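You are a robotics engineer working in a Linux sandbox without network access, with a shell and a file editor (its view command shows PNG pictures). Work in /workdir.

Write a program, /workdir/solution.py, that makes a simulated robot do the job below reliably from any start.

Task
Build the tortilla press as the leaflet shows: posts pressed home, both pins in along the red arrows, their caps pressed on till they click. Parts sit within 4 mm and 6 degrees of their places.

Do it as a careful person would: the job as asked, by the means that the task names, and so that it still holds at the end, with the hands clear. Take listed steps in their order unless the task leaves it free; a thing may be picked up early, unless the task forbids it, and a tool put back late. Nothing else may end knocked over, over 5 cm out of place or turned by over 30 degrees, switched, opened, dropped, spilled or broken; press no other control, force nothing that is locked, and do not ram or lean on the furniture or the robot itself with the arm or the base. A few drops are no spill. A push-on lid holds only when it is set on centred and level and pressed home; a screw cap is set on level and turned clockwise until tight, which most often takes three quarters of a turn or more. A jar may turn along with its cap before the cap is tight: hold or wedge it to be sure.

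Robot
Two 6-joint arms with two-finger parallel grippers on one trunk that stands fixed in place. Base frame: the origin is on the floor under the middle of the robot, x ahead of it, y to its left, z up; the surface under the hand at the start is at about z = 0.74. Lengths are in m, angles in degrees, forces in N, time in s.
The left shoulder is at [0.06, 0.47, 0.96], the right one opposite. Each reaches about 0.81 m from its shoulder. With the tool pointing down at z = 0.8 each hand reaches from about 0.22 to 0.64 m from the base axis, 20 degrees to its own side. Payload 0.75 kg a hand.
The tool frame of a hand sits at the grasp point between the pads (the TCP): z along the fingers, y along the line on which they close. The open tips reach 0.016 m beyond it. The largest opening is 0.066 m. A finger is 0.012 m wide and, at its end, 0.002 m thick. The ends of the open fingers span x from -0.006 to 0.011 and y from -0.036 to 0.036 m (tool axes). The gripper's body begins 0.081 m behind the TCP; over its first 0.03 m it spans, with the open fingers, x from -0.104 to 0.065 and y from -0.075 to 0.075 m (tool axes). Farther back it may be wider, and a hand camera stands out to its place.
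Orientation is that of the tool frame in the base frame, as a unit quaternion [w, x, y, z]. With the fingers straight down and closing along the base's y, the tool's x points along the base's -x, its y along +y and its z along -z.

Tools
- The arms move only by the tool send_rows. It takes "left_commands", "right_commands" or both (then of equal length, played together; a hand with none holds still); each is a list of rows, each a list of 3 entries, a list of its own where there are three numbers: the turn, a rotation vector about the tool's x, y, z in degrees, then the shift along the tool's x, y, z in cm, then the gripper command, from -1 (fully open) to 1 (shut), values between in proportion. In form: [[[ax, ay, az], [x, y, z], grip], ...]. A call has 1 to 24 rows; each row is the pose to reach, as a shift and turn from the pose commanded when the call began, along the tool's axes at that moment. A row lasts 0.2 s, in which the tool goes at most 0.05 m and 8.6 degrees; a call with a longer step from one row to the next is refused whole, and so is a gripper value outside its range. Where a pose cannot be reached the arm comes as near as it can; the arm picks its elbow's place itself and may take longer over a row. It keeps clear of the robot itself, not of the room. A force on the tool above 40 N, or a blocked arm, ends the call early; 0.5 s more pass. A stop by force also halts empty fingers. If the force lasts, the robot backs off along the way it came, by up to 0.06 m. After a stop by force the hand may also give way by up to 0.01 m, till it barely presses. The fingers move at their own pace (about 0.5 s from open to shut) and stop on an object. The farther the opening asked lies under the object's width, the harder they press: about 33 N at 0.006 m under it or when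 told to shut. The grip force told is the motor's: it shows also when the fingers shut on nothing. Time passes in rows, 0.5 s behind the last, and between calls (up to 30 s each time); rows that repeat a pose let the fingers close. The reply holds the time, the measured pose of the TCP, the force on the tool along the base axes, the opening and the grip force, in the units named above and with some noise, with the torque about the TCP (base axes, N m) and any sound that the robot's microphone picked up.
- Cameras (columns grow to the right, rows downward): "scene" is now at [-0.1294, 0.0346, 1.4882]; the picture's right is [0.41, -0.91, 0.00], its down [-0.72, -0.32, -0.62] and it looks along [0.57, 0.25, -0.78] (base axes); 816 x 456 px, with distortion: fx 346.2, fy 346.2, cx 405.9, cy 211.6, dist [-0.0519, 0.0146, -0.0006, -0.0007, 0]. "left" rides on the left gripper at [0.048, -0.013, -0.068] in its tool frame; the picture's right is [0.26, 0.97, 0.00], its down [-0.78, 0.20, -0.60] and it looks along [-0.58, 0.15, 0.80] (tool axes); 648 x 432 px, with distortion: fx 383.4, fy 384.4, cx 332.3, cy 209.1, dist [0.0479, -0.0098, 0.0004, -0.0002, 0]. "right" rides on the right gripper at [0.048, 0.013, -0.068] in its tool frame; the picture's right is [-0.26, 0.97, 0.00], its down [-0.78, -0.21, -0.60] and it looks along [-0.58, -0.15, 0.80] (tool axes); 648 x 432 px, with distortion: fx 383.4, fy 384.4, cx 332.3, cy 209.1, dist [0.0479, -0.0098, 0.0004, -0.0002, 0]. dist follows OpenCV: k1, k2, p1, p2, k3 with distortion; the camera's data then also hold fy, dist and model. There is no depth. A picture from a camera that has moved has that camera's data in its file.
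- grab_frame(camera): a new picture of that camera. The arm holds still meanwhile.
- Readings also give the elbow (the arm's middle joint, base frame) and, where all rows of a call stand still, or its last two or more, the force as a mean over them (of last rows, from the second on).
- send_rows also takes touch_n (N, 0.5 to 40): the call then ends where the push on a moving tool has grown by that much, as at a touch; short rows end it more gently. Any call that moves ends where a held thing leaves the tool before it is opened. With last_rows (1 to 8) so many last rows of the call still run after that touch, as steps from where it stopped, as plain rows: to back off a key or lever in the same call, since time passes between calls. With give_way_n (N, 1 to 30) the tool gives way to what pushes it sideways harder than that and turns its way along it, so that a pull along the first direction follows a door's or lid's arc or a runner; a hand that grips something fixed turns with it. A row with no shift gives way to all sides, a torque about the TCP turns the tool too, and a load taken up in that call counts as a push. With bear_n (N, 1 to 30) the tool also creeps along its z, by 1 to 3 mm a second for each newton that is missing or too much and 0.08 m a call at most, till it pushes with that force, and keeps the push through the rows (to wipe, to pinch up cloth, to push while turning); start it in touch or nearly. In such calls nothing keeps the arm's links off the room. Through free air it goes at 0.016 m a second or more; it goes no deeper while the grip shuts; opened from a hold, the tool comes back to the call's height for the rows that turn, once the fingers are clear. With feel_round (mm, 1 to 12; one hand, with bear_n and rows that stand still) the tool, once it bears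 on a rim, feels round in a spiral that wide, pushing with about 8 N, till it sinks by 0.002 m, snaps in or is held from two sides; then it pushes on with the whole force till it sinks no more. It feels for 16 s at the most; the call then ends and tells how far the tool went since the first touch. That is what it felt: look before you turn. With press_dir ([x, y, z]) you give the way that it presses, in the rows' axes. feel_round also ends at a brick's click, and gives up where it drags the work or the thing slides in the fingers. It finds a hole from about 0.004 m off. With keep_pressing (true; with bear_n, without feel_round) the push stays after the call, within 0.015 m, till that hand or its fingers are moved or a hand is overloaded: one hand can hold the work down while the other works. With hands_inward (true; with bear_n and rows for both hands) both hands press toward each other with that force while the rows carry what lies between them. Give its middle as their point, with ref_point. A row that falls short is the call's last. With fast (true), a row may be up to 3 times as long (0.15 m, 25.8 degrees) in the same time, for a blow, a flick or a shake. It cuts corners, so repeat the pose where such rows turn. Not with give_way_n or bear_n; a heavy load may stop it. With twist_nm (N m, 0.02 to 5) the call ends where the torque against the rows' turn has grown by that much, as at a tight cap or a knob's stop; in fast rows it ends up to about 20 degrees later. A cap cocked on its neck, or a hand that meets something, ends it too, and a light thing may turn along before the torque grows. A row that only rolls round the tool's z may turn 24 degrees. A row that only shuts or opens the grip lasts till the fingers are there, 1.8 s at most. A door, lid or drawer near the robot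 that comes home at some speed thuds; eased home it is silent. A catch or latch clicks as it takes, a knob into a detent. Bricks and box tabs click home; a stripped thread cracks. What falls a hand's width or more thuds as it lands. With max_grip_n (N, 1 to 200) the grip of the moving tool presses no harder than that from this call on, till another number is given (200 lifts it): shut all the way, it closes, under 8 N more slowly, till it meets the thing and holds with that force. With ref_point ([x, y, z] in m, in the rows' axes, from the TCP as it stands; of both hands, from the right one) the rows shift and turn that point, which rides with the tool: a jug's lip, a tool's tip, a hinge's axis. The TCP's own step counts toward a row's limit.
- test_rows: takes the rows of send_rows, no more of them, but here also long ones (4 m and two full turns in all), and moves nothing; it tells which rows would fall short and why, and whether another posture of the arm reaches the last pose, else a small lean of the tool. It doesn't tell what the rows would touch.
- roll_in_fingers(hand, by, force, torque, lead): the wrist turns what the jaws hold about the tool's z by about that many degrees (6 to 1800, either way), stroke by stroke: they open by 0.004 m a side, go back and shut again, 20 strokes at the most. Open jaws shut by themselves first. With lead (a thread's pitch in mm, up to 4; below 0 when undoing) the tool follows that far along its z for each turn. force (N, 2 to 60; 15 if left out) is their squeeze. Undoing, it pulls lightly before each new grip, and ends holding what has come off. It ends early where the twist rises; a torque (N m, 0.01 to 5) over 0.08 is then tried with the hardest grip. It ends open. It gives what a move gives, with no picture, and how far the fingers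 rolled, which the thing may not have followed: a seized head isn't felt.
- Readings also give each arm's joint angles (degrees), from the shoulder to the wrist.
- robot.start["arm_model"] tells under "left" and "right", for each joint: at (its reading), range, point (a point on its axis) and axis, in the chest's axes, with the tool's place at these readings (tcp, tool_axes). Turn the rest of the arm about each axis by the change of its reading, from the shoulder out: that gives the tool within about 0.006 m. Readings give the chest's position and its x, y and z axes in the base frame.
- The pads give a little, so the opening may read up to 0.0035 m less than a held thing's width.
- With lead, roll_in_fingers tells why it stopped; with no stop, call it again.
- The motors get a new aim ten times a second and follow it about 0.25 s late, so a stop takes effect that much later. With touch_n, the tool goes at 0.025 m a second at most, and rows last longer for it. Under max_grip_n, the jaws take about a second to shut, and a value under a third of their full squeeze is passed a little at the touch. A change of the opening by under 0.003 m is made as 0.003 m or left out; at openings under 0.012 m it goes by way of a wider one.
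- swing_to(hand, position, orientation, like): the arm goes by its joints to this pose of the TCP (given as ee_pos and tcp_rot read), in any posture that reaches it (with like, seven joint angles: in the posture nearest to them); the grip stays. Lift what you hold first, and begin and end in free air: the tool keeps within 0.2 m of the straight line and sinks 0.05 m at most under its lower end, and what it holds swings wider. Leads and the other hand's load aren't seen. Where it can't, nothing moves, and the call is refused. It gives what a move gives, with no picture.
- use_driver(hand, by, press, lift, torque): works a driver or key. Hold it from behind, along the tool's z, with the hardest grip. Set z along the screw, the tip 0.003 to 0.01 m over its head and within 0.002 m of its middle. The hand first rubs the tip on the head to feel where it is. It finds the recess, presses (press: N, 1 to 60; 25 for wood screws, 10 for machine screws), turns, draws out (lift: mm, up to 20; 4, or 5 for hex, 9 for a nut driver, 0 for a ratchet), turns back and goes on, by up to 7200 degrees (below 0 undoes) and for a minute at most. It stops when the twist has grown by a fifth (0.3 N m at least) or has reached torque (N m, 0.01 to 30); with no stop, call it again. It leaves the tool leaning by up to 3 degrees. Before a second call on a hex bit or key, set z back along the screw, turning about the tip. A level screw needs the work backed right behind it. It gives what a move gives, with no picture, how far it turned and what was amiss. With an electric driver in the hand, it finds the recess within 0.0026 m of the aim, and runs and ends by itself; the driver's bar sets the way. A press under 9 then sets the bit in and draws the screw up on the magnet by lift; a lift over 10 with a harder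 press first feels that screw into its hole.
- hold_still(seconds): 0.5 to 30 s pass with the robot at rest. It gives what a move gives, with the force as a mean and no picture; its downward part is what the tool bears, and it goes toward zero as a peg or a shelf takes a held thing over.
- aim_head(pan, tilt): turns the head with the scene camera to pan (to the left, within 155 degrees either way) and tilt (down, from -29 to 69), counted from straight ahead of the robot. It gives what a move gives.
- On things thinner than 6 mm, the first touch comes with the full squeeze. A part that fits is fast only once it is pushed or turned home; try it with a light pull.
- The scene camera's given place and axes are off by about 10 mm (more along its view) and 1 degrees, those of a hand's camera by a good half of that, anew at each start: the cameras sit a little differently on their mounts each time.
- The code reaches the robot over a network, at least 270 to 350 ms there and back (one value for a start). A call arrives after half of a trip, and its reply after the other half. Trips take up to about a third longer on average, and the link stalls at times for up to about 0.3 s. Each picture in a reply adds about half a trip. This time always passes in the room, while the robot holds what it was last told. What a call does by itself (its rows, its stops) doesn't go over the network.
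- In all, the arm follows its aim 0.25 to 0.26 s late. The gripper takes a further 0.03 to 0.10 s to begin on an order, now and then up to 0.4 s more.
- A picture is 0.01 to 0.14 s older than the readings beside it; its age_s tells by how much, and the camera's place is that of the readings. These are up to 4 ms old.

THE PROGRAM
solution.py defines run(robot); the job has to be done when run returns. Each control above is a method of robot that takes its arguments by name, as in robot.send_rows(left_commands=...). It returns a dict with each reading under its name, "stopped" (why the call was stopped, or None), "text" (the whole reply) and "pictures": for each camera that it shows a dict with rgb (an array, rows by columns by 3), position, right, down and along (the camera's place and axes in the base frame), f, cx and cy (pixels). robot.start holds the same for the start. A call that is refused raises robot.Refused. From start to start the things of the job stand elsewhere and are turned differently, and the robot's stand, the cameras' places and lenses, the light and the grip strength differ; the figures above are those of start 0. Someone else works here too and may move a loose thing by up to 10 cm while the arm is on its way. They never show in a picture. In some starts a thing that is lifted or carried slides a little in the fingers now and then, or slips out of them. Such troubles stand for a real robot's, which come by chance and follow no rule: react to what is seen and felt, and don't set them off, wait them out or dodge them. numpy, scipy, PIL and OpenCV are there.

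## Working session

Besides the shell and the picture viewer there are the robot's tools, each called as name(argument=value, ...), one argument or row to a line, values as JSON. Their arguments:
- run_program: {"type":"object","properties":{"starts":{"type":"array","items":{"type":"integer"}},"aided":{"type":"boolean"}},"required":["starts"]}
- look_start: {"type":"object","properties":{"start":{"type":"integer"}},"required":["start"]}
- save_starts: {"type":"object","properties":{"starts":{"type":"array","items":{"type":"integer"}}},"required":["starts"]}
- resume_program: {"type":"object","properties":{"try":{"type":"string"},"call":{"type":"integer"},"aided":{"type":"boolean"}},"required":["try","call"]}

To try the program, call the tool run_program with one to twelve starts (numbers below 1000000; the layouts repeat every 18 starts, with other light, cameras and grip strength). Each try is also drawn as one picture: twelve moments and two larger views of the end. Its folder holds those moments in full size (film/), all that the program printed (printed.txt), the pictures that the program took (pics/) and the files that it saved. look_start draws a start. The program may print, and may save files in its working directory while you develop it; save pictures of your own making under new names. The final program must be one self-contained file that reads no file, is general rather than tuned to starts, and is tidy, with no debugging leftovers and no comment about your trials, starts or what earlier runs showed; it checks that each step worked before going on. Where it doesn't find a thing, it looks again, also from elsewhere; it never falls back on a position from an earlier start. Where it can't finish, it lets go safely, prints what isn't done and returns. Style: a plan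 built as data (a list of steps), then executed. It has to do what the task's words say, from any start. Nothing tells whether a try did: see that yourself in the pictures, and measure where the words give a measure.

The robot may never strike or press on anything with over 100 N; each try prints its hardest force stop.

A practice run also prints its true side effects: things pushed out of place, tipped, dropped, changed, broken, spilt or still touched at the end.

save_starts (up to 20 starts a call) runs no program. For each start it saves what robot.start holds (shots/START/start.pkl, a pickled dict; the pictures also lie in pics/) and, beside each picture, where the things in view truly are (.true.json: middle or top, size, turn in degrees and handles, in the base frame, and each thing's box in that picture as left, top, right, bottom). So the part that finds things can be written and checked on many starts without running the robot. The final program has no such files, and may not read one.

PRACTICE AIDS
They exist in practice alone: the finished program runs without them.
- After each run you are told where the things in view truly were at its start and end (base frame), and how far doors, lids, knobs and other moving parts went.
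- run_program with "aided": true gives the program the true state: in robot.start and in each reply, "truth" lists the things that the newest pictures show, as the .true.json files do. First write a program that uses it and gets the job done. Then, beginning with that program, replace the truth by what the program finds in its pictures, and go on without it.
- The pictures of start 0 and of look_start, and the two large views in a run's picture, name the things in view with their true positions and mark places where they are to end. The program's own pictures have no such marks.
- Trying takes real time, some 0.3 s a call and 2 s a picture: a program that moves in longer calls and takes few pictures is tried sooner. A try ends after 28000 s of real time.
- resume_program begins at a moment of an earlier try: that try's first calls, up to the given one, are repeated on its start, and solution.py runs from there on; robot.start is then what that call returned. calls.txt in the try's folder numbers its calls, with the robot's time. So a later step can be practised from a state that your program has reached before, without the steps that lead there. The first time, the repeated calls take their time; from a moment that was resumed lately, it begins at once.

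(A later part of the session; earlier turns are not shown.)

```bash
cd /workdir && cat src/j_handle.py
```

```text
from i_plan import *

# ---------------------------------------------------------------- handling parts

SET_DOWN_COST, PASS_COST = 3.0, 3.5
AJAR = 0.03
LEANS = 0, 15, -15, 30, -30, 50, -50
BASE_SPOT, BASE_LEEWAY = np.array([0.385, -0.005]), np.array([0.02, 0.026])
WALL_GRASPS = pinches((0, 0, DECK - 0.005), 'x', np.arange(160, 201, 10), 0.007, 0.033)


def nearer_side(point):
    return min(SIDES, key=lambda side: norm(point - shoulder(side)))


def dragged(T, grip, shifts, steps=6):
    """Poses of the base while a point on it is drawn by each of the shifts, and the rest trails along."""
    path = [np.tile(T, (len(shifts), 1, 1))]
    for _ in range(steps):
        point = move(path[-1], grip)
        spin = np.cross(point - path[-1][:, :3, 3], shifts / steps)[:, 2] / (grip[:2] @ grip[:2] + 0.0095)
        path.append(pose(None, point + shifts / steps) @ Rz(np.degrees(spin)) @ pose(None, -point) @ path[-1])


class Handler(Planner):
    """Picks parts up, sets them down, passes them from hand to hand and slides them on the table."""

    def __init__(self, robot):
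        super().__init__(robot)
        self.fitted = {}

    def confirm(self, side, name):
        """Makes sure with the hand's camera that a part is about where it is thought to be."""
        world, kind, picture = self.world, KIT[name], self.snap(side)
        before, parent = world.at(name), world.parent[name]
        parent_seen = parent in FLAT and self.spot(picture, parent)
        seen = self.spot(picture, name)
        if parent is None and (seen is False or seen and kind not in ROUND_PARTS and picture.fits[name].share < 0.7):
            if self.find(picture, name, True):
                seen = True
                world.reframe(name, inv(world.at(name)) @ likest(kind, world.at(name), before))
        if seen is False and not (name in world.slack and parent_seen):
            self.lose_sight(name)
            raise Trouble(f'the {kind} is not where it was')
        distance, degrees = gap(before, world.at(name))
        if distance > 0.015 or degrees > 12:
            raise Trouble(f'the {kind} lies otherwise than expected')

    def lose_sight(self, name):
        """A loose part that isn't where it was thought to be has to be searched for anew."""
        if name not in ('base', *self.fitted.values()) and self.world.parent[name] not in SIDES:
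            self.world.forget(name)

    def close_on(self, side, name, grasp, posture):
        """Goes by way of a posture to a grasp on a thing and shuts the fingers on it."""
        world, G, width = self.world, grasp.poses[0], grasp.widths[0]
        self.set_grip(side, width + OPEN_BY)
        self.go(side, posture)
        self.confirm(side, name)
        self.line(side, world.at(name) @ G @ shift(z=-0.022))
        self.confirm(side, name)
        T = world.at(name) @ G
        self.line(side, T, 0.04, free=False)
        self.settle(side, T, PAD, within=0.0012, tries=2, free=False)
        self.set_grip(side, 0)
        least, most = -0.004, 0.005 if name == 'base' else 0.002
        if KIT[name] in ROUND_PARTS and width:
            least, most = -0.0022, 0.0002
        if not least < self.arms[side].opening - width < most:
            self.back_off(side, width + OPEN_BY)
            self.lose_sight(name)
            raise Trouble(f'the fingers did not close squarely on the {KIT[name]}')

    def hold(self, side, name, grasp):
        """From now on the part rides with the hand, squared up between the pads."""
        T, G, arm = self.world.at(name, side), grasp.poses[0], self.arms[side]
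        point = move(T @ G, PAD)
        T = pose(None, point * (1, 0, 1)) @ aligned(T[:3, :3] @ G[:3, 1], Y) @ pose(None, -point) @ T
        self.world.put(name, T, in_fingers(T, 1.5, 2.5) + spread(0.3, 0.3), side, KIT[name])
        arm.width, arm.weight = arm.opening, WEIGHT.get(KIT[name], 0.0)

    def back_off(self, side, opening):
        self.set_grip(side, opening)
        self.line(side, self.world.at(side) @ shift(z=-0.03), 0.04, free=False)
        self.line(side, shift(z=0.02) @ self.world.at(side), free=False)

    def let_go(self, side, onto=None):
        """Opens the hand on what it holds and draws back."""
        world, arm, name = self.world, self.arms[side], self.world.held(side)
        self.relax(side)
        world.attach(name, onto)
        world.loosen(name, level(world.at(name), 1, 0.7, 0.7, 0.7, world.shape(name).middle))
        arm.weight = 0.0
        self.back_off(side, arm.opening + LET_GO_BY)

    def pick(self, side, name, grasp, frame, posture):
        self.park(OTHER[side])
        self.world.reframe(name, inv(self.world.at(name)) @ frame)
        self.close_on(side, name, grasp, posture)
        self.hold(side, name, grasp)
        self.line(side, shift(z=0.045) @ self.world.at(side), free=False)
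        self.look(side, name)

    def set_down(self, side, name, spot, posture):
        """Sets a held part down at a spot on the table."""
        world = self.world
        self.park(OTHER[side])
        self.go(side, posture)
        self.look(side, name)
        T = spot @ inv(world.local[name])
        self.line(side, shift(z=0.006) @ T)
        self.line(side, shift(z=-0.001) @ T, 0.02, free=False, force=(self.arms[side].weight + 1.5) * Z)
        spot = pose(None, (world.at(name) - spot)[:3, 3] * (1, 1, 0)) @ spot
        self.let_go(side)
        world.put(name, spot, level(spot, 2, 3, 0.3, 0.3), None, KIT[name])
        self.confirm(side, name)

    def pass_over(self, giver, name, giver_posture, frame, grasp, posture):
        """One hand holds a part out and the other takes it."""
        world, taker = self.world, OTHER[giver]
        self.park(taker)
        self.go(giver, giver_posture)
        self.line(giver, tool_at(giver, giver_posture))
        self.look(giver, name)
        world.reframe(name, frame)
        self.close_on(taker, name, grasp, posture)
        self.hold(taker, name, grasp)
        self.arms[giver].weight = 0.0
        self.set_grip(giver, self.arms[giver].opening + LET_GO_BY)
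        self.line(giver, world.at(giver) @ shift(z=-0.05), 0.04)
        self.look(taker, name)

    def transfers(self, name, starts, ends):
        """The cheapest way to change a grasp: cost, the hand and grasp to begin with, and what to do once it is held.

        The starts give each hand's grasps and their costs; the ends give what each of the part's grasps then costs."""
        kind, options = KIT[name], [(np.inf, None, None, None)]
        if kind != 'pin':
            cost, *how = self.by_table(name, starts, ends)
            if how:
                side, g, spot, posture = how
                options.append((cost + SET_DOWN_COST, side, g, partial(self.set_down, side, name, spot, posture)))
        for side, (held, costs) in starts.items():
            if kind != 'plate' and OTHER[side] in ends:
                cost, *way = self.by_air(name, side, held, costs, ends[OTHER[side]])
                if way:
                    options.append((cost + PASS_COST, side, way[0], partial(self.pass_over, side, name, *way[1:])))
        return min(options, key=lambda option: option[0])

    def stepping_stones(self, grasps, ends):
        """Costs of grasps to go by where no single change leads to a wanted one: those that leave room for it."""
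        pads = move(grasps.poses, PAD)
        room = norm(pads[:, None] - pads[np.isfinite(list(ends.values())).any(0)], axis=-1).max(1)
        return {side: 3 * self.rng.random(len(pads)) + 100 * np.clip(0.03 - room, 0, None) for side in SIDES}

    def held_by(self, name, G):
        """Describes a held part by the one of its equivalent frames in which the tool is at G."""
        self.world.reframe(name, inv(G @ self.world.local[name]))

    def pick_for(self, names, ends):
        """Picks up one of the named parts, so that it gets most easily to one of the wanted grasps."""
        grasps = GRASPS[KIT[names[0]]]
        for name in self.unsure & set(names):
            self.make_out(name)
        free = self.world.empty_hands()
        picks = {(name, side): self.picks(side, name, grasps) for name in names for side in free}
        options = [((choice.costs + ends[side]).min(), name, side, (choice.costs + ends[side]).argmin())
                   for (name, side), choice in picks.items() if side in ends]
        ease = {name: min(picks[name, side].costs.min() for side in free) for name in names}
        name = min(names, key=ease.get)
        if min(options, default=[np.inf])[0] > 5.5:
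            if ease[name] > 4.5 and self.draw_in(name):
                return
            cost, side, g, _ = self.transfers(name, {side: (grasps, picks[name, side].costs) for side in free}, ends)
            options.append((cost, name, side, g))
            options += [(picks[name, side].costs.min() + 30, name, side, picks[name, side].costs.argmin())
                        for side in free]
        cost, name, side, g = min(options, key=lambda option: option[0])
        if np.isfinite(cost):
            self.pick(side, name, grasps.only(g), picks[name, side].frames[g], picks[name, side].postures[g])
        elif not self.make_room(name):
            raise Trouble(f'there is no way to pick up the {KIT[name]}')

    def bring(self, names, place, sides):
        """Gets one of the named parts into one of the hands, held so that it can be set in its place."""
        world, grasps = self.world, GRASPS[place.kind]
        ends = {side: self.placings(side, names[0], grasps, place).costs for side in sides}
        if not any(np.isfinite(costs).any() for costs in ends.values()):
            raise Trouble(f'the place for the {place.kind} is out of reach')
        for rounds in range(9):
            name = next((name for name in names if world.parent[name] in SIDES), None)
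            if not name:
                self.pick_for(names, ends)
                continue
            side, held = world.parent[name], self.holding(world.parent[name])
            choice = self.placings(side, name, held.only(0), place)
            direct = choice.costs[0] if side in sides else np.inf
            if direct > 6 + rounds:
                starts = {side: (held, held.costs)}
                cost, _, g, how = self.transfers(name, starts, ends)
                if not np.isfinite(min(cost, direct)):
                    cost, _, g, how = self.transfers(name, starts, self.stepping_stones(grasps, ends))
                if cost < direct - rounds:
                    self.held_by(name, held.poses[g])
                    how()
                    continue
            if np.isfinite(direct):
                return side, name, choice.postures[0]
        raise Trouble(f'there is no way to get a good hold of the {place.kind}')

    def fingertip_places(self, side, name):
        """Tool poses with the shut pads on top of a lying part, the easiest first, and their costs."""
        T, shape = self.world.at(name), self.world.shape(name)
        size = np.ptp(shape.points, axis=0)
        along, near, azimuth, tilt = grid([0, -0.3, 0.3], [0, 0.009], np.arange(0, 360, 15), [-20, 0, 20, 35, 44, 50])
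        points = move(T, shape.middle + along[:, None] * size * (size == size.max()))
        points += near[:, None] * unit(shoulder(side) - points) * (KIT[name] not in ROUND_PARTS)
        points[:, 2] = move(T, shape.points)[:, 2].max() + 0.005 * np.sin(np.radians(abs(tilt)))
        # Only the pads have grip: the hand leans so that they touch, and not the bare side of the fingers.
        touches = pose(None, points) @ Rz(azimuth) @ Ry(180 - tilt) @ Rz(180) @ shift(-PAD[0], 0, -TIP)
        extra = 3 * abs(along) + 200 * near + self.rng.random(len(tilt))
        stops = np.stack([shift(z=0.04) @ touches, touches])
        costs = self.rate(side, stops, [[AJAR], [0]], self.around(name), extra, len(tilt))[0]
        best = np.argsort(costs)[:min(30, np.isfinite(costs).sum())]
        return touches[best], extra[best]

    def useful_shifts(self, side, name):
        """Shifts by which a part can slide on the table, and how hard it would then be to pick up."""
        T, shape = self.world.at(name), self.world.shape(name)
        middle, obstacles = move(T, shape.middle), self.around(name)
        heading, length = grid(np.arange(0, 360, 15), [0.04, 0.08, 0.13])
        shifts = move(Rz(heading), X) * length[:, None]
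        room = np.array([clearance([(pose(None, share * shifts) @ T, shape)], obstacles, False)
                         for share in np.linspace(0, 1, 9)])
        inside = self.inside_edge(middle + shifts)
        fine = (room[1:] > np.clip(room[0] - 0.002, -0.001, 0.006)).all(0)
        fine &= inside > min(self.inside_edge(middle) - 0.001, 0.025)
        costs = 25 * np.clip(norm((middle + shifts - shoulder(side))[:, :2], axis=1) - 0.5, 0, None) + 8 * length
        costs += 80 * np.clip(0.03 - room[-1], 0, None) + 40 * np.clip(0.04 - inside, 0, None)
        picks = [self.picks(side, name, GRASPS[KIT[name]], pose(None, 0.85 * v) @ T).costs.min() for v in shifts[fine]]
        return shifts[fine], costs[fine] + np.minimum(picks, 6)

    def draw_in(self, name):
        """Slides a part that lies too far off or too close to others, with a fingertip on its top."""
        world, shape, T = self.world, self.world.shape(name), self.world.at(name)
        options = []
        for side in world.empty_hands() if world.parent[name] is None else ():
            touches, awkward = self.fingertip_places(side, name)
            shifts, costs = self.useful_shifts(side, name) if len(touches) else ((), ())
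            if len(shifts):
                t, s = grid(range(len(touches)), range(len(shifts)))
                drawn = [pose(None, share * shifts[s]) @ touches[t] for share in (0, 0.5, 1)]
                costs, postures = self.rate(side, np.stack([shift(z=0.04) @ touches[t], *drawn]),
                                            [[AJAR], [0], [0], [0]], self.around(name), awkward[t] + costs[s])
                i = costs.argmin()
                options.append((costs[i], side, touches[t[i]], shifts[s[i]], postures[i]))
        cost, *how = min(options, key=lambda option: option[0], default=[np.inf])
        if not np.isfinite(cost):
            return False
        side, touch, way, posture = how
        self.park(OTHER[side])
        self.set_grip(side, AJAR)
        self.go(side, posture)
        self.confirm(side, name)
        self.set_grip(side, 0)
        touch = pose(None, move(world.at(name), shape.middle) - move(T, shape.middle)) @ touch
        self.line(side, shift(z=0.005) @ touch)
        self.settle(side, shift(z=0.005) @ touch, within=0.0015, tries=2)
        self.line(side, touch, free=False, force=8 * Z)
        self.line(side, pose(None, way) @ touch, 0.04, free=False, force=8 * Z - 4 * unit(way))
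        self.line(side, shift(z=0.05) @ world.at(side), free=False)
        self.set_grip(side, AJAR)
        T = pose(None, 0.85 * way) @ world.at(name)
        world.put(name, T, level(T, 12, 10, 0.3, 0.3, shape.middle), None, KIT[name])
        picture = self.snap(side)
        if not (self.spot(picture, name) and picture.fits[name].share > 0.75 or self.find(picture, name, True)):
            self.lose_sight(name)
            raise Trouble(f'the {KIT[name]} did not come along')
        return True

    # -- bringing the base to where both hands reach all round it

    def off_centre(self, T):
        return T[..., :2, 3] - (max(BASE_SPOT[0], self.table[0, 0] + 0.118), BASE_SPOT[1])

    def base_cost(self, T):
        return np.sum((self.off_centre(T) / BASE_LEEWAY) ** 2, -1) + (T[..., 0, 0] * SOCKET_Y / BASE_LEEWAY[1]) ** 2

    def loose_parts(self):
        return [name for name in self.world.kind if name not in (*FLAT, 'plate') and self.world.parent[name] is None]

    def base_grips(self):
        """Ways to hold the base: by the wall between two empty sockets, or by a post that stands in it."""
        world, grips = self.world, []
        for y in (-SOCKET_Y, SOCKET_Y):
            posts = [name for name in world.riders('base') if 'post' in name and world.local[name][1, 3] * y > 0]
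            by_posts = [(name, world.local[name], GRASPS[KIT[name]]) for name in posts]
            grips += by_posts or [('base', shift(y=y), WALL_GRASPS)]
        return [(name, T[:3, 3], grasps._replace(poses=T @ grasps.poses)) for name, T, grasps in grips]

    def best_slide(self, rating, ignore=()):
        """The slide of the base that is rated best: its cost, its path, the hand, the grasp and the first posture."""
        world, shape = self.world, SHAPES['base']
        T, obstacles = world.at('base'), self.bodies(['base', *world.riders('base'), *ignore, *SIDES])
        posts = [(world.at(name), world.shape(name)) for name in self.loose_parts()
                 if 'post' in name and name not in ignore]
        shifts = np.c_[tuple(grid(np.arange(-0.18, 0.1, 0.015), np.arange(-0.12, 0.121, 0.015), [0]))]
        options, now = [], rating(T[None])[0]
        for name, point, grasps in self.base_grips():
            paths = dragged(T, point, shifts)
            costs = rating(paths[-1]) + 10 * norm(shifts, axis=1)
            some = np.flatnonzero((costs < now - 0.8) & (paths[-1, :, 0, 3] > min(T[0, 3], self.table[0, 0] + 0.11)))
            for bodies, wanted in [(obstacles, 0.012)] + [([post], 0.032) for post in posts]:
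                if len(some):
                    room = np.array([clearance([(path[some], shape)], bodies, False) for path in paths])
                    some = some[(room[1:] > np.clip(room[0] - 0.001, 0, wanted)).all(0)]
            options += [(costs[i], paths[:, i], name, grasps) for i in some[np.argsort(costs[some])][:40:4]]
        for cost, path, name, grasps in sorted(options, key=lambda option: option[0]):
            def stops(at):
                end = path[-1] @ inv(T) @ at
                return np.concatenate([pick_stops(at)[:3], [end, end @ shift(z=-0.03)]])

            around = self.bodies([name, *ignore, *SIDES])
            choices = {side: self.choose(side, T[None], grasps, stops, [OPEN_BY] * 5, around)
                       for side in world.empty_hands()}
            side = min(choices, key=lambda side: choices[side].costs.min())
            g = choices[side].costs.argmin()
            if choices[side].costs[g] < 6:
                return cost, path, side, grasps.only(g), choices[side].postures[g]
        return (now,)

    def set_aside(self, name, keep_off):
        """Puts a part somewhere on the table that is clear of the given bodies."""
        grasps = GRASPS[KIT[name]]
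        anyhow = {side: grasps.costs for side in SIDES}
        if self.world.parent[name] not in SIDES:
            self.pick_for([name], anyhow)
        side = self.world.parent[name]
        if side in SIDES:
            held = self.holding(side)
            _, *how = self.by_table(name, {side: (held, held.costs)}, anyhow, keep_off, LEANS)
            if not how:
                raise Trouble(f'there is no room to set the {KIT[name]} aside')
            self.held_by(name, held.poses[how[1]])
            self.set_down(side, name, *how[2:])

    def stand_aside(self, side):
        """Takes a hand out of the way; what it holds stays as level as it is."""
        if self.world.held(side):
            ahead = self.world.joints(side) * (0, 1, 1, 1, 1, 1)
            aside = pose(tool_at(side, ahead)[:3, :3], (0.45, -SIDES[side] * 0.37, 0.9))
            self.go(side, joints_near(side, aside, ahead))
        self.park(side)

    def slide_base(self, path, side, grasp, posture):
        """Draws the base along a path and looks where it and the other things then are."""
        world = self.world
        self.stand_aside(OTHER[side])
        self.close_on(side, 'base', grasp, posture)
        G = world.at(side, 'base')
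        drag = -7 * unit((path[-1] @ G - path[0] @ G)[:3, 3])
        self.line(side, path[-1] @ G, 0.04, free=False, force=drag, via=path[1:-1] @ G)
        self.relax(side)
        T = world.at(side) @ inv(G)
        T = shift(T[0, 3], T[1, 3], TABLE) @ Rz(np.degrees(np.arctan2(T[1, 0], T[0, 0])))
        world.put('base', T, level(T, 3, 3, 0.3, 0.1, G[:3, 3]), None, 'base')
        self.back_off(side, grasp.widths[0] + LET_GO_BY)
        self.look(side, 'base')
        self.take_stock()

    def centre_base(self, bearable=2.5):
        """Slides the base to the middle, after clearing away loose parts that are in its way."""
        world = self.world
        for _ in range(6):
            if self.base_cost(world.at('base')) < bearable:
                return
            self.find_missing()
            cost, *slide = self.best_slide(self.base_cost)
            loose = self.loose_parts() * (not any(map(world.held, SIDES)))
            free_cost, *free_slide = self.best_slide(self.base_cost, loose)
            if free_cost < cost - 2.5:
                swept = [(T, SHAPES['base']) for T in free_slide[0]]
                room = {name: clearance([(world.at(name)[None], world.shape(name))], swept, False)[0] for name in loose}
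                self.set_aside(min(room, key=room.get), swept)
            elif slide:
                self.slide_base(*slide)
            else:
                return

    def lift_and_centre(self, name, place):
        """Where no hand can take a part straight to its place, one lifts it while the other centres the base."""
        world, grasps, base = self.world, GRASPS[place.kind], self.world.at('base')
        if world.parent[name] in SIDES or self.base_cost(base) < 1:
            return
        direct = [self.picks(side, name, grasps).costs + self.placings(side, name, grasps, place).costs
                  for side in SIDES]
        if np.min(direct) > 6:
            world.local['base'] = shift(*(-0.6 * self.off_centre(base))) @ base
            ends = {side: self.placings(side, name, grasps, place).costs for side in SIDES}
            world.local['base'] = base
            self.pick_for([name], ends)
            self.centre_base(1)

    def make_room(self, name):
        """Slides the base away from a part that can't be got at beside it. Gives whether it did."""
        part = [(self.world.at(name), self.world.shape(name))]
        _, *slide = self.best_slide(lambda T: -200 * clearance([(T, SHAPES['base'])], part, False))
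        if slide:
            self.slide_base(*slide)
        return bool(slide)
```

```bash
cd /workdir && cat src/i_plan.py src/l_job.py
```

```text
from h_look import *

# ---------------------------------------------------------------- choosing grasps and postures

TIP = 0.0158
ROUND_PARTS = ('pin', 'cap')
WEIGHT = {'plate': 5.0, 'lever': 1.0, 'pin': 0.65}


class Place(NamedTuple):
    """Where a part belongs on the base: it goes in along a way, for a stroke, led by a point of its own."""
    kind: str
    goal: np.ndarray
    way: np.ndarray
    stroke: float
    lead: tuple


class Grasps(NamedTuple):
    """Tool poses in a part's frame, with the width between the pads and a cost for each."""
    poses: np.ndarray
    widths: np.ndarray
    costs: np.ndarray

    def only(self, index):
        return Grasps(*(field[np.atleast_1d(index)] for field in self))


def pinches(point, closing, angles, depth, width, cost=0.0):
    """Grasps about a point, closing along an axis of the part, with the fingertips that far past the point."""
    angles, rolls = grid(angles, [0, 180])
    across = {'x': Rz(-90), 'y': Rz(0), 'z': Rx(90)}[closing]
    poses = pose(None, point) @ across @ Ry(angles) @ Rz(rolls) @ shift(-PAD[0], 0, depth - TIP)
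    return Grasps(poses, np.full(len(poses), width), np.full(len(poses), cost))


def joined(*sets):
    return Grasps(*map(np.concatenate, zip(*sets)))


def prods(face, azimuths):
    """Tool poses with the shut fingertips just off a face, whose z points into the part."""
    azimuths, tilts = grid(azimuths, [-30, -15, 0, 15, 30, 45])
    off = 0.001 + 0.005 * np.sin(np.radians(abs(tilts)))
    poses = face @ Rz(azimuths) @ shift(z=-off) @ Ry(tilts) @ shift(-PAD[0], 0, -TIP)
    return Grasps(poses, np.zeros(len(poses)), ((tilts - 10) / 30) ** 2)


def post_grasps(kind, width):
    top, around = POST_HEIGHT[kind], np.arange(0, 360, 15)
    return joined(pinches((0, 0, top - 0.018), 'y', around, 0.006, width),
                  pinches((0, 0, top - 0.028), 'y', around, 0.006, width, 0.2),
                  pinches((0, 0, 0.008), 'y', np.r_[0:121:15, 240:360:15], 0.006, width, 0.2),
                  pinches((0, 0, top - 0.029), 'x', around, 0.007, 0.02, 0.3))


GRASPS = {
    'short post': post_grasps('short post', 0.036),
    'tall post': post_grasps('tall post', 0.032),
    'plate': pinches((0, 0.006, 0.0305), 'x', np.arange(130, 231, 10), 0.007, 0.036),
    'lever': joined(*[pinches((0, y, 0.011), closing, np.r_[-45:46:15, 135:226:15] + turned, 0.007, width, cost)
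                      for y, cost in ((0.117, 0), (0.085, 0.6), (0.149, 0.6))
                      for closing, width, turned in (('x', 0.036, 0), ('z', 0.022, 90))]),
    'pin': joined(pinches((-0.008, 0, 0), 'y', np.arange(90, 181, 15), 0.005, 2 * KNOB),
                  pinches((0.044, 0, 0), 'y', np.arange(135, 226, 15), 0.005, 0.0098),
                  pinches((0.068, 0, 0), 'y', [180, 205, 230], 0.005, 0.0098, 1.0)),
    'cap': joined(pinches((0.011, 0, 0), 'y', [165, 180, 195], 0.004, 2 * KNOB),
                  pinches((0.011, 0, 0.002), 'y', [135, 150, 210, 225, 240, 255], 0.0045, 2 * KNOB),
                  pinches((0.013, 0, 0), 'y', [270], 0.005, 2 * KNOB)),
}
PRODS = {'pin': prods(shift(-HEAD) @ Ry(90), [0]), 'cap': prods(shift(CAP) @ Ry(-90), [0]),
         **{kind: prods(shift(z=top) @ Ry(180), np.arange(0, 360, 30)) for kind, top in POST_HEIGHT.items()}}
SPINS = Rx(np.arange(0, 360, 15))
SAME = {'pin': SPINS, 'cap': SPINS, 'plate': Rx([0]), 'lever': np.array([Rx(0), shift(z=0.022) @ Ry(180)]),
        'short post': Rz([0, 180]), 'tall post': Rz([0, 180])}
# How much wider than a part the fingers stand, and that at each of the stops on the way to pick it up or place it.
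OPEN_BY, LET_GO_BY = 0.016, 0.010
PICKING, PLACING = [OPEN_BY] * 3 + [0, 0], [0, 0, LET_GO_BY, LET_GO_BY]


def likest(kind, T, model):
    """Of the frames that describe a symmetric part at T, the one nearest to a model."""
    if kind in ROUND_PARTS:
        M = inv(T) @ model
        return T @ Rx(np.degrees(np.arctan2(M[2, 1] - M[1, 2], M[1, 1] + M[2, 2])))
    return min(T @ SAME.get(kind, Rx([0])), key=lambda frame: gap(frame, model)[1])


def nearest_goal(place, T):
    return likest(place.kind, place.goal, T)


def slant(grasps, place):
    """What it costs to push a pin or a cap with the fingers askew to it. A pin goes in by its head, best in view."""
    if place.kind not in ROUND_PARTS:
        return 0.0
    cost = 1.2 * (1 - grasps.poses[:, :3, 2] @ place.way)
    if place.kind == 'cap':
        return cost
    return np.where(move(grasps.poses, PAD)[:, 0] > 0.005, np.inf, cost + 0.5 * (grasps.poses[:, 0, 0] > 0.3))


def pressing(place, T):
    """What it costs to press a post with the tool at T: that takes aiming lower, but never into the robot's trunk."""
    if 'post' not in place.kind:
        return 0.0
    lower = shift(z=-np.array([0.02, 0.035, 0.055]))[:, None] @ T.reshape(-1, 4, 4)
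    room = clearance([(lower.reshape(-1, 4, 4), hand(0.036))], [(np.eye(4), TRUNK)], False)
    return 2.0 * (room < 0.003).reshape(3, *T.shape[:-2]).sum(0)


def strain(q):
    """How awkward postures are: near a joint's end, stretched out, or with the wrist straight."""
    margin = np.minimum(q - LOWEST, HIGHEST - q)
    cost = 2 * np.sum(np.clip(1 - margin / 16, 0, None) ** 2, -1)
    cost += (np.clip(60 - q[..., 2], 0, None) / 25) ** 2 + (np.clip(28 - abs(q[..., 4]), 0, None) / 14) ** 2
    return np.where((margin > 0.5).all(-1), cost, np.inf)


def pick_stops(T):
    """The tool's way to a grasp at T: hovering, close by, there, shut and lifted."""
    return np.stack([shift(z=0.03) @ T @ shift(z=-0.035), T @ shift(z=-0.022), T, T, shift(z=0.04) @ T])


def place_stops(T, way, stroke):
    """The tool's way to set a part in with the tool at T: hovering, entering, home and drawn back."""
    entering = pose(None, -(stroke + 0.003) * way) @ T
    return np.stack([pose(None, 0.025 * Z - 0.015 * way) @ entering, entering, T, T @ shift(z=-0.03)])


class Choice(NamedTuple):
    """For each of some grasps: the cost, the first posture, and which of the part's equivalent frames it is for."""
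    costs: np.ndarray
    postures: np.ndarray
    frames: np.ndarray


class Planner(Looker):
    """Works out how a part gets from where it is into a hand that can set it in its place."""

    def rough(self, side, stops):
        """Cost of paths of tool poses by the arm's postures alone, and those postures, for both bends of the wrist."""
        q = np.stack([joints_for(side, stops, flip) for flip in (1, -1)], 1)
        cost = strain(q - self.world.offsets[side]).max(0) + 0.25 * norm((q[0] - PARKED) * SWEEP, axis=-1)
        return np.where(np.isfinite(cost) & (abs(np.diff(q, axis=0)).max((0, -1), initial=0) < 45), cost, np.inf), q

    def rate(self, side, stops, openings, obstacles, extra=0.0, most=400):
        """Cost of paths of tool poses, all things considered, and the posture at the start of each."""
        costs, q = self.rough(side, stops)
        openings = np.broadcast_to(np.round(openings, 3), stops.shape[:2])
        low = (hand(0.03).skin @ stops[..., 2, :3, None] + stops[..., 2, 3, None, None]).min((0, 2, 3)) < TABLE - 0.003
        costs = np.where(low, np.inf, costs + extra)
        flips, paths = np.unravel_index(np.argsort(costs, None)[:min(most, np.isfinite(costs).sum())], costs.shape)
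        crowding = np.zeros(len(paths))
        for k in reversed(range(len(stops))):
            for opening in np.unique(openings[k, paths]):
                some = np.flatnonzero((openings[k, paths] == opening) & np.isfinite(crowding))
                if len(some):
                    bodies = arm_bodies(side, q[k, flips[some], paths[some]], opening)
                    above = clearance(bodies, [])
                    room = np.minimum(clearance(bodies, obstacles, False) - 0.008 * (k == 0 and len(stops) > 1),
                                      clearance([(bodies[0][0], BULK)], obstacles) - 0.009)
                    touching = np.minimum(room, above) < 0.001
                    crowded = np.where(touching, np.inf, 1.5 * np.clip(1 - room / 0.012, 0, None) ** 2)
                    crowding[some] = np.maximum(crowding[some], crowded)
        total = np.full(costs.shape, np.inf)
        total[flips, paths] = costs[flips, paths] + crowding
        return total.min(0), q[0, total.argmin(0), range(total.shape[1])]

    def choose(self, side, frames, grasps, stops, openings, obstacles, extra=0.0):
        """Rates each grasp on each of a part's equivalent frames and keeps the best frame for each."""
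        count = len(grasps.poses)
        paths = stops((frames[:, None] @ grasps.poses).reshape(-1, 4, 4))
        costs, q = self.rate(side, paths, np.tile(grasps.widths + np.array(openings)[:, None], len(frames)), obstacles,
                             np.broadcast_to(grasps.costs + extra, (len(frames), count)).ravel())
        best = costs.reshape(-1, count).argmin(0)
        return Choice(costs[best * count + range(count)], q[best * count + range(count)], best)

    def around(self, name):
        """The obstacles to plan with: the arms make way, and the part itself is meant to be touched."""
        return self.bodies([name, *SIDES])

    def picks(self, side, name, grasps, T=None):
        """Rates grasps for picking a part up where it lies, or at T."""
        T, kind = self.world.at(name) if T is None else T, KIT[name]
        frames = T @ (SPINS if kind in ROUND_PARTS else Rx([0]))
        if kind in ROUND_PARTS:
            frames = frames @ Rx(-np.degrees(np.arctan2(T[2, 1], T[2, 2])))
        tilt = angle((T @ grasps.poses)[:, :3, 2], -Z) * (kind in ('plate', 'lever'))
        choice = self.choose(side, frames, grasps, pick_stops, PICKING, self.around(name), (tilt / 50) ** 2)
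        return choice._replace(frames=frames[choice.frames])

    def placings(self, side, name, grasps, place):
        """Rates grasps for setting a part in its place."""
        base = self.world.at('base')
        way, frames = base[:3, :3] @ place.way, base @ place.goal @ SAME[place.kind]
        if place.kind in ROUND_PARTS:
            frames = pose(None, -0.004 * way) @ frames
        choice = self.choose(side, frames, grasps, lambda T: place_stops(T, way, place.stroke), PLACING,
                             self.around(name), slant(grasps, place) + pressing(place, frames[:, None] @ grasps.poses))
        return choice._replace(frames=SAME[place.kind][choice.frames])

    def holding(self, side):
        """The grasp that a hand has now, in each of the part's equivalent frames."""
        name = self.world.held(side)
        poses = inv(self.world.local[name] @ (Rx([0]) if KIT[name] in ROUND_PARTS else SAME[KIT[name]]))
        return Grasps(poses, np.full(len(poses), self.arms[side].opening), np.zeros(len(poses)))

    def inside_edge(self, points):
        """How far points lie inside the table's edge."""
        return np.minimum(points[..., :2] - self.table[0], self.table[1] - points[..., :2]).min(-1)

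    def free_spots(self, name, rest, keep_off):
        """Poses in which a part, resting so, could be set down on the table well clear of all else."""
        shape, wanted = self.world.shape(name), 0.014 if name == 'plate' else 0.028
        x, y, yaw = grid(np.arange(0.27, 0.62, 0.04), np.arange(-0.48, 0.49, 0.04), np.arange(0, 360, 30))
        spots = shift(x, y, TABLE) @ Rz(yaw) @ rest
        spots = spots[self.inside_edge(move(spots, shape.points)).min(1) > 0.025]
        spots = spots[self.rng.permutation(len(spots))[:900]]
        return spots[clearance([(spots, shape)], self.around(name) + list(keep_off), False) > wanted]

    def by_table(self, name, starts, ends, keep_off=(), leans=(0,)):
        """The cheapest way of setting a part down for another grasp: cost, giver, its grasp, the spot and the posture.

        It is set down with the first of the leans that can be had. A cap is stood on its mouth, lest it roll."""
        kind = KIT[name]
        rests = RESTS[kind][1::-1] if kind == 'cap' else RESTS[kind][:1]
        for rest in [lying(kind, Ry(lean) @ rest) for lean in leans for rest in rests]:
            cost, *how = self.by_spots(name, rest, self.free_spots(name, rest, keep_off), starts, ends)
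            if how:
                break
        return cost, *how

    def by_spots(self, name, rest, spots, starts, ends):
        """As by_table, for one way of resting and the given spots."""
        grasps = GRASPS[KIT[name]]
        if not len(spots):
            return (np.inf,)

        def cheapest(side, grasps, costs):
            """For each spot, roughly the least cost over the grasps that keep off the table."""
            above = clearance([(shift(z=TABLE) @ rest @ grasps.poses, hand(0.04))], []) > 0.001
            index = np.flatnonzero(above & np.isfinite(costs))
            index = index[np.argsort(costs[index])[:24]]
            T = (spots[:, None] @ grasps.poses[index]).reshape(1, -1, 4, 4)
            return (self.rough(side, T)[0].min(0).reshape(len(spots), -1) + costs[index]).min(1, initial=np.inf)

        giving = np.array([cheapest(side, *start) for side, start in starts.items()])
        total = giving.min(0) + np.min([cheapest(side, grasps, costs) for side, costs in ends.items()], 0)
        best = (np.inf,)
        for tried, i in enumerate(np.argsort(total + 0.3 * self.rng.random(len(spots)))[:40]):
            if total[i] < best[0] - 0.3 and (tried < 8 or best[0] > 6):
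                giver = list(starts)[giving[:, i].argmin()]
                held, costs = starts[giver]
                down = self.setting_down(giver, name, held, spots[i], costs)
                up = min((self.picks(side, name, grasps, spots[i]).costs + after).min() for side, after in ends.items())
                k = down.costs.argmin()
                if down.costs[k] + up < best[0]:
                    best = (down.costs[k] + up, giver, k, spots[i], down.postures[k])
        return best

    def setting_down(self, side, name, grasps, spot, extra=0.0):
        return self.choose(side, spot[None], grasps, lambda T: place_stops(T, -Z, 0.005), PLACING,
                           self.around(name), extra)

    def by_air(self, name, giver, held, costs, after):
        """The cheapest way of passing a part to the other hand: cost, the giver's grasp and posture, the taker's."""
        kind, taker, rng, count = KIT[name], OTHER[giver], self.rng, 250
        grasps, obstacles = GRASPS[kind], self.around(name)
        wanted = np.flatnonzero(np.isfinite(after))
        wanted = wanted[np.argsort(after[wanted])[:24]]
        spin, wanted = grid(np.arange(0, 360, 30) if kind in ROUND_PARTS else [0], wanted)
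        taking = Rx(spin) @ grasps.poses[wanted]
        where = shift(rng.uniform(0.33, 0.45, count), rng.uniform(-0.12, 0.12, count), rng.uniform(0.87, 0.94, count))
        azimuth, tilt, roll = (rng.uniform(*limits, count) for limits in ((20, 130), (80, 180), (0, 360)))
        tools = where @ Rz(SIDES[giver] * azimuth) @ Ry(tilt) @ Rz(roll)
        giving, giver_q = self.rate(giver, np.stack([tools, tools @ shift(z=-0.05)]), 0.05, obstacles, most=2 * count)
        usable, best, rated = np.flatnonzero(np.isfinite(giving)), (np.inf,), 0
        for g in np.argsort(costs)[:40]:
            if not costs[g] < best[0] or not len(wanted) or not len(usable) or rated > 7:
                break
            own, room = hand(held.widths[g] + LET_GO_BY), np.zeros(len(taking))
            for width in np.unique(grasps.widths[wanted]):
                some = grasps.widths[wanted] == width
                room[some] = np.min([clearance([(taking[some] @ shift(z=-back), hand(width + OPEN_BY))],
                                               [(held.poses[g] @ shift(z=-away), own)], False)
                                     for back, away in ((0, 0), (0.012, 0), (0.03, 0), (0, 0.015))], 0)
            fits = np.flatnonzero(room > 0.0025)
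            parts = tools[usable] @ inv(held.poses[g])
            T = (parts[:, None] @ taking[fits]).reshape(-1, 4, 4)
            crowding = 2 * np.clip(1 - room[fits] / 0.02, 0, None) ** 2
            extra = (giving[usable, None] + after[wanted[fits]] + crowding).ravel()
            if not len(T):
                continue
            rated += 1
            total, q = self.rate(taker, np.stack([T @ shift(z=-0.06), T]), 0.05, obstacles, extra + costs[g], 40)
            for i in np.argsort(total)[:min(12, np.isfinite(total).sum())]:
                a, t = usable[i // len(fits)], fits[i % len(fits)]
                arms = clearance(arm_bodies(taker, q[i][None], 0.05), arm_bodies(giver, giver_q[a], 0.05), False)[0]
                carried = clearance([(parts[[i // len(fits)]], SHAPES[kind])], obstacles)[0]
                if arms > 0.02 and carried > 0.025:
                    if total[i] < best[0]:
                        best = (total[i], g, giver_q[a], Rx(spin[t]), grasps.only(wanted[t]), q[i])
                    break
        return best
from k_build import *

# ---------------------------------------------------------------- the job


def sockets(kind, y):
    return [Place(kind, shift(x, y, DECK), -Z, TENON, (0, 0, -TENON)) for x in (-SOCKET_X, SOCKET_X)]


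def hinge(kind, y):
    """The places of the pin and of its cap at a pair of posts."""
    head = shift(-SOCKET_X - 0.01, y, DECK + POST_HOLE[kind])
    return Place('pin', head, X, SHAFT, (SHAFT, 0, 0)), Place('cap', head @ shift(SHAFT - 0.014), -X, 0.014, (0, 0, 0))


SHORT_SOCKETS, TALL_SOCKETS = sockets('short post', SOCKET_Y), sockets('tall post', -SOCKET_Y)
PLATE = Place('plate', shift(z=DECK), -Z, 0.028, (0, SOCKET_Y, 0.02))
LEVER = Place('lever', shift(0, -SOCKET_Y, DECK + RIB_TOP), -Z, 0.028, (0, 0, 0.011))
PLATE_PIN, PLATE_CAP = hinge('short post', SOCKET_Y)
LEVER_PIN, LEVER_CAP = hinge('tall post', -SOCKET_Y)
PLACES = [*SHORT_SOCKETS, *TALL_SOCKETS, PLATE, LEVER, PLATE_PIN, PLATE_CAP, LEVER_PIN, LEVER_CAP]

# Each step: its name, what the builder does, and with what.
PLAN = [
    ('find the kit', Builder.survey),
    ('bring the base within reach', Builder.centre_base),
    ('first short post', Builder.fit_post, SHORT_SOCKETS),
    ('second short post', Builder.fit_post, SHORT_SOCKETS),
    ('first tall post', Builder.fit_post, TALL_SOCKETS),
    ('second tall post', Builder.fit_post, TALL_SOCKETS),
    ('plate', Builder.lay, PLATE),
    ('plate pin', Builder.fit_pin, PLATE_PIN),
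    ('plate cap', Builder.fit_cap, PLATE_CAP, 'plate pin', PLATE_PIN),
    ('lever', Builder.lay, LEVER),
    ('lever pin', Builder.fit_pin, LEVER_PIN),
    ('lever cap', Builder.fit_cap, LEVER_CAP, 'lever pin', LEVER_PIN),
    ('look the press over', Builder.check_press, PLACES),
]
GIVE_UP = [('let go', Builder.recover)] + [(f'clear the {side} hand', Builder.empty_hand, side) for side in SIDES]
TRIES = 7


def carry_out(builder, label, action, *arguments):
    """Tries a step until it has worked, or too often. Gives whether it has."""
    for attempt in range(TRIES):
        builder.step, builder.attempt = label, attempt
        try:
            if attempt:
                builder.recover()
            if attempt == TRIES // 2:
                builder.lay_down_and_forget()
            action(builder, *arguments)
            return True
        except Exception as trouble:
            print(f'{label}: {trouble}')
    return False


def build(builder, steps):
    for done, step in enumerate(steps):
        if not carry_out(builder, *step):
            for way_out in GIVE_UP:
                carry_out(builder, *way_out)
            print('Not done:', ', '.join(label for label, *_ in steps[done:]))
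            return
    print('The press is built.')


def run(robot):
    build(Builder(robot), PLAN)
```

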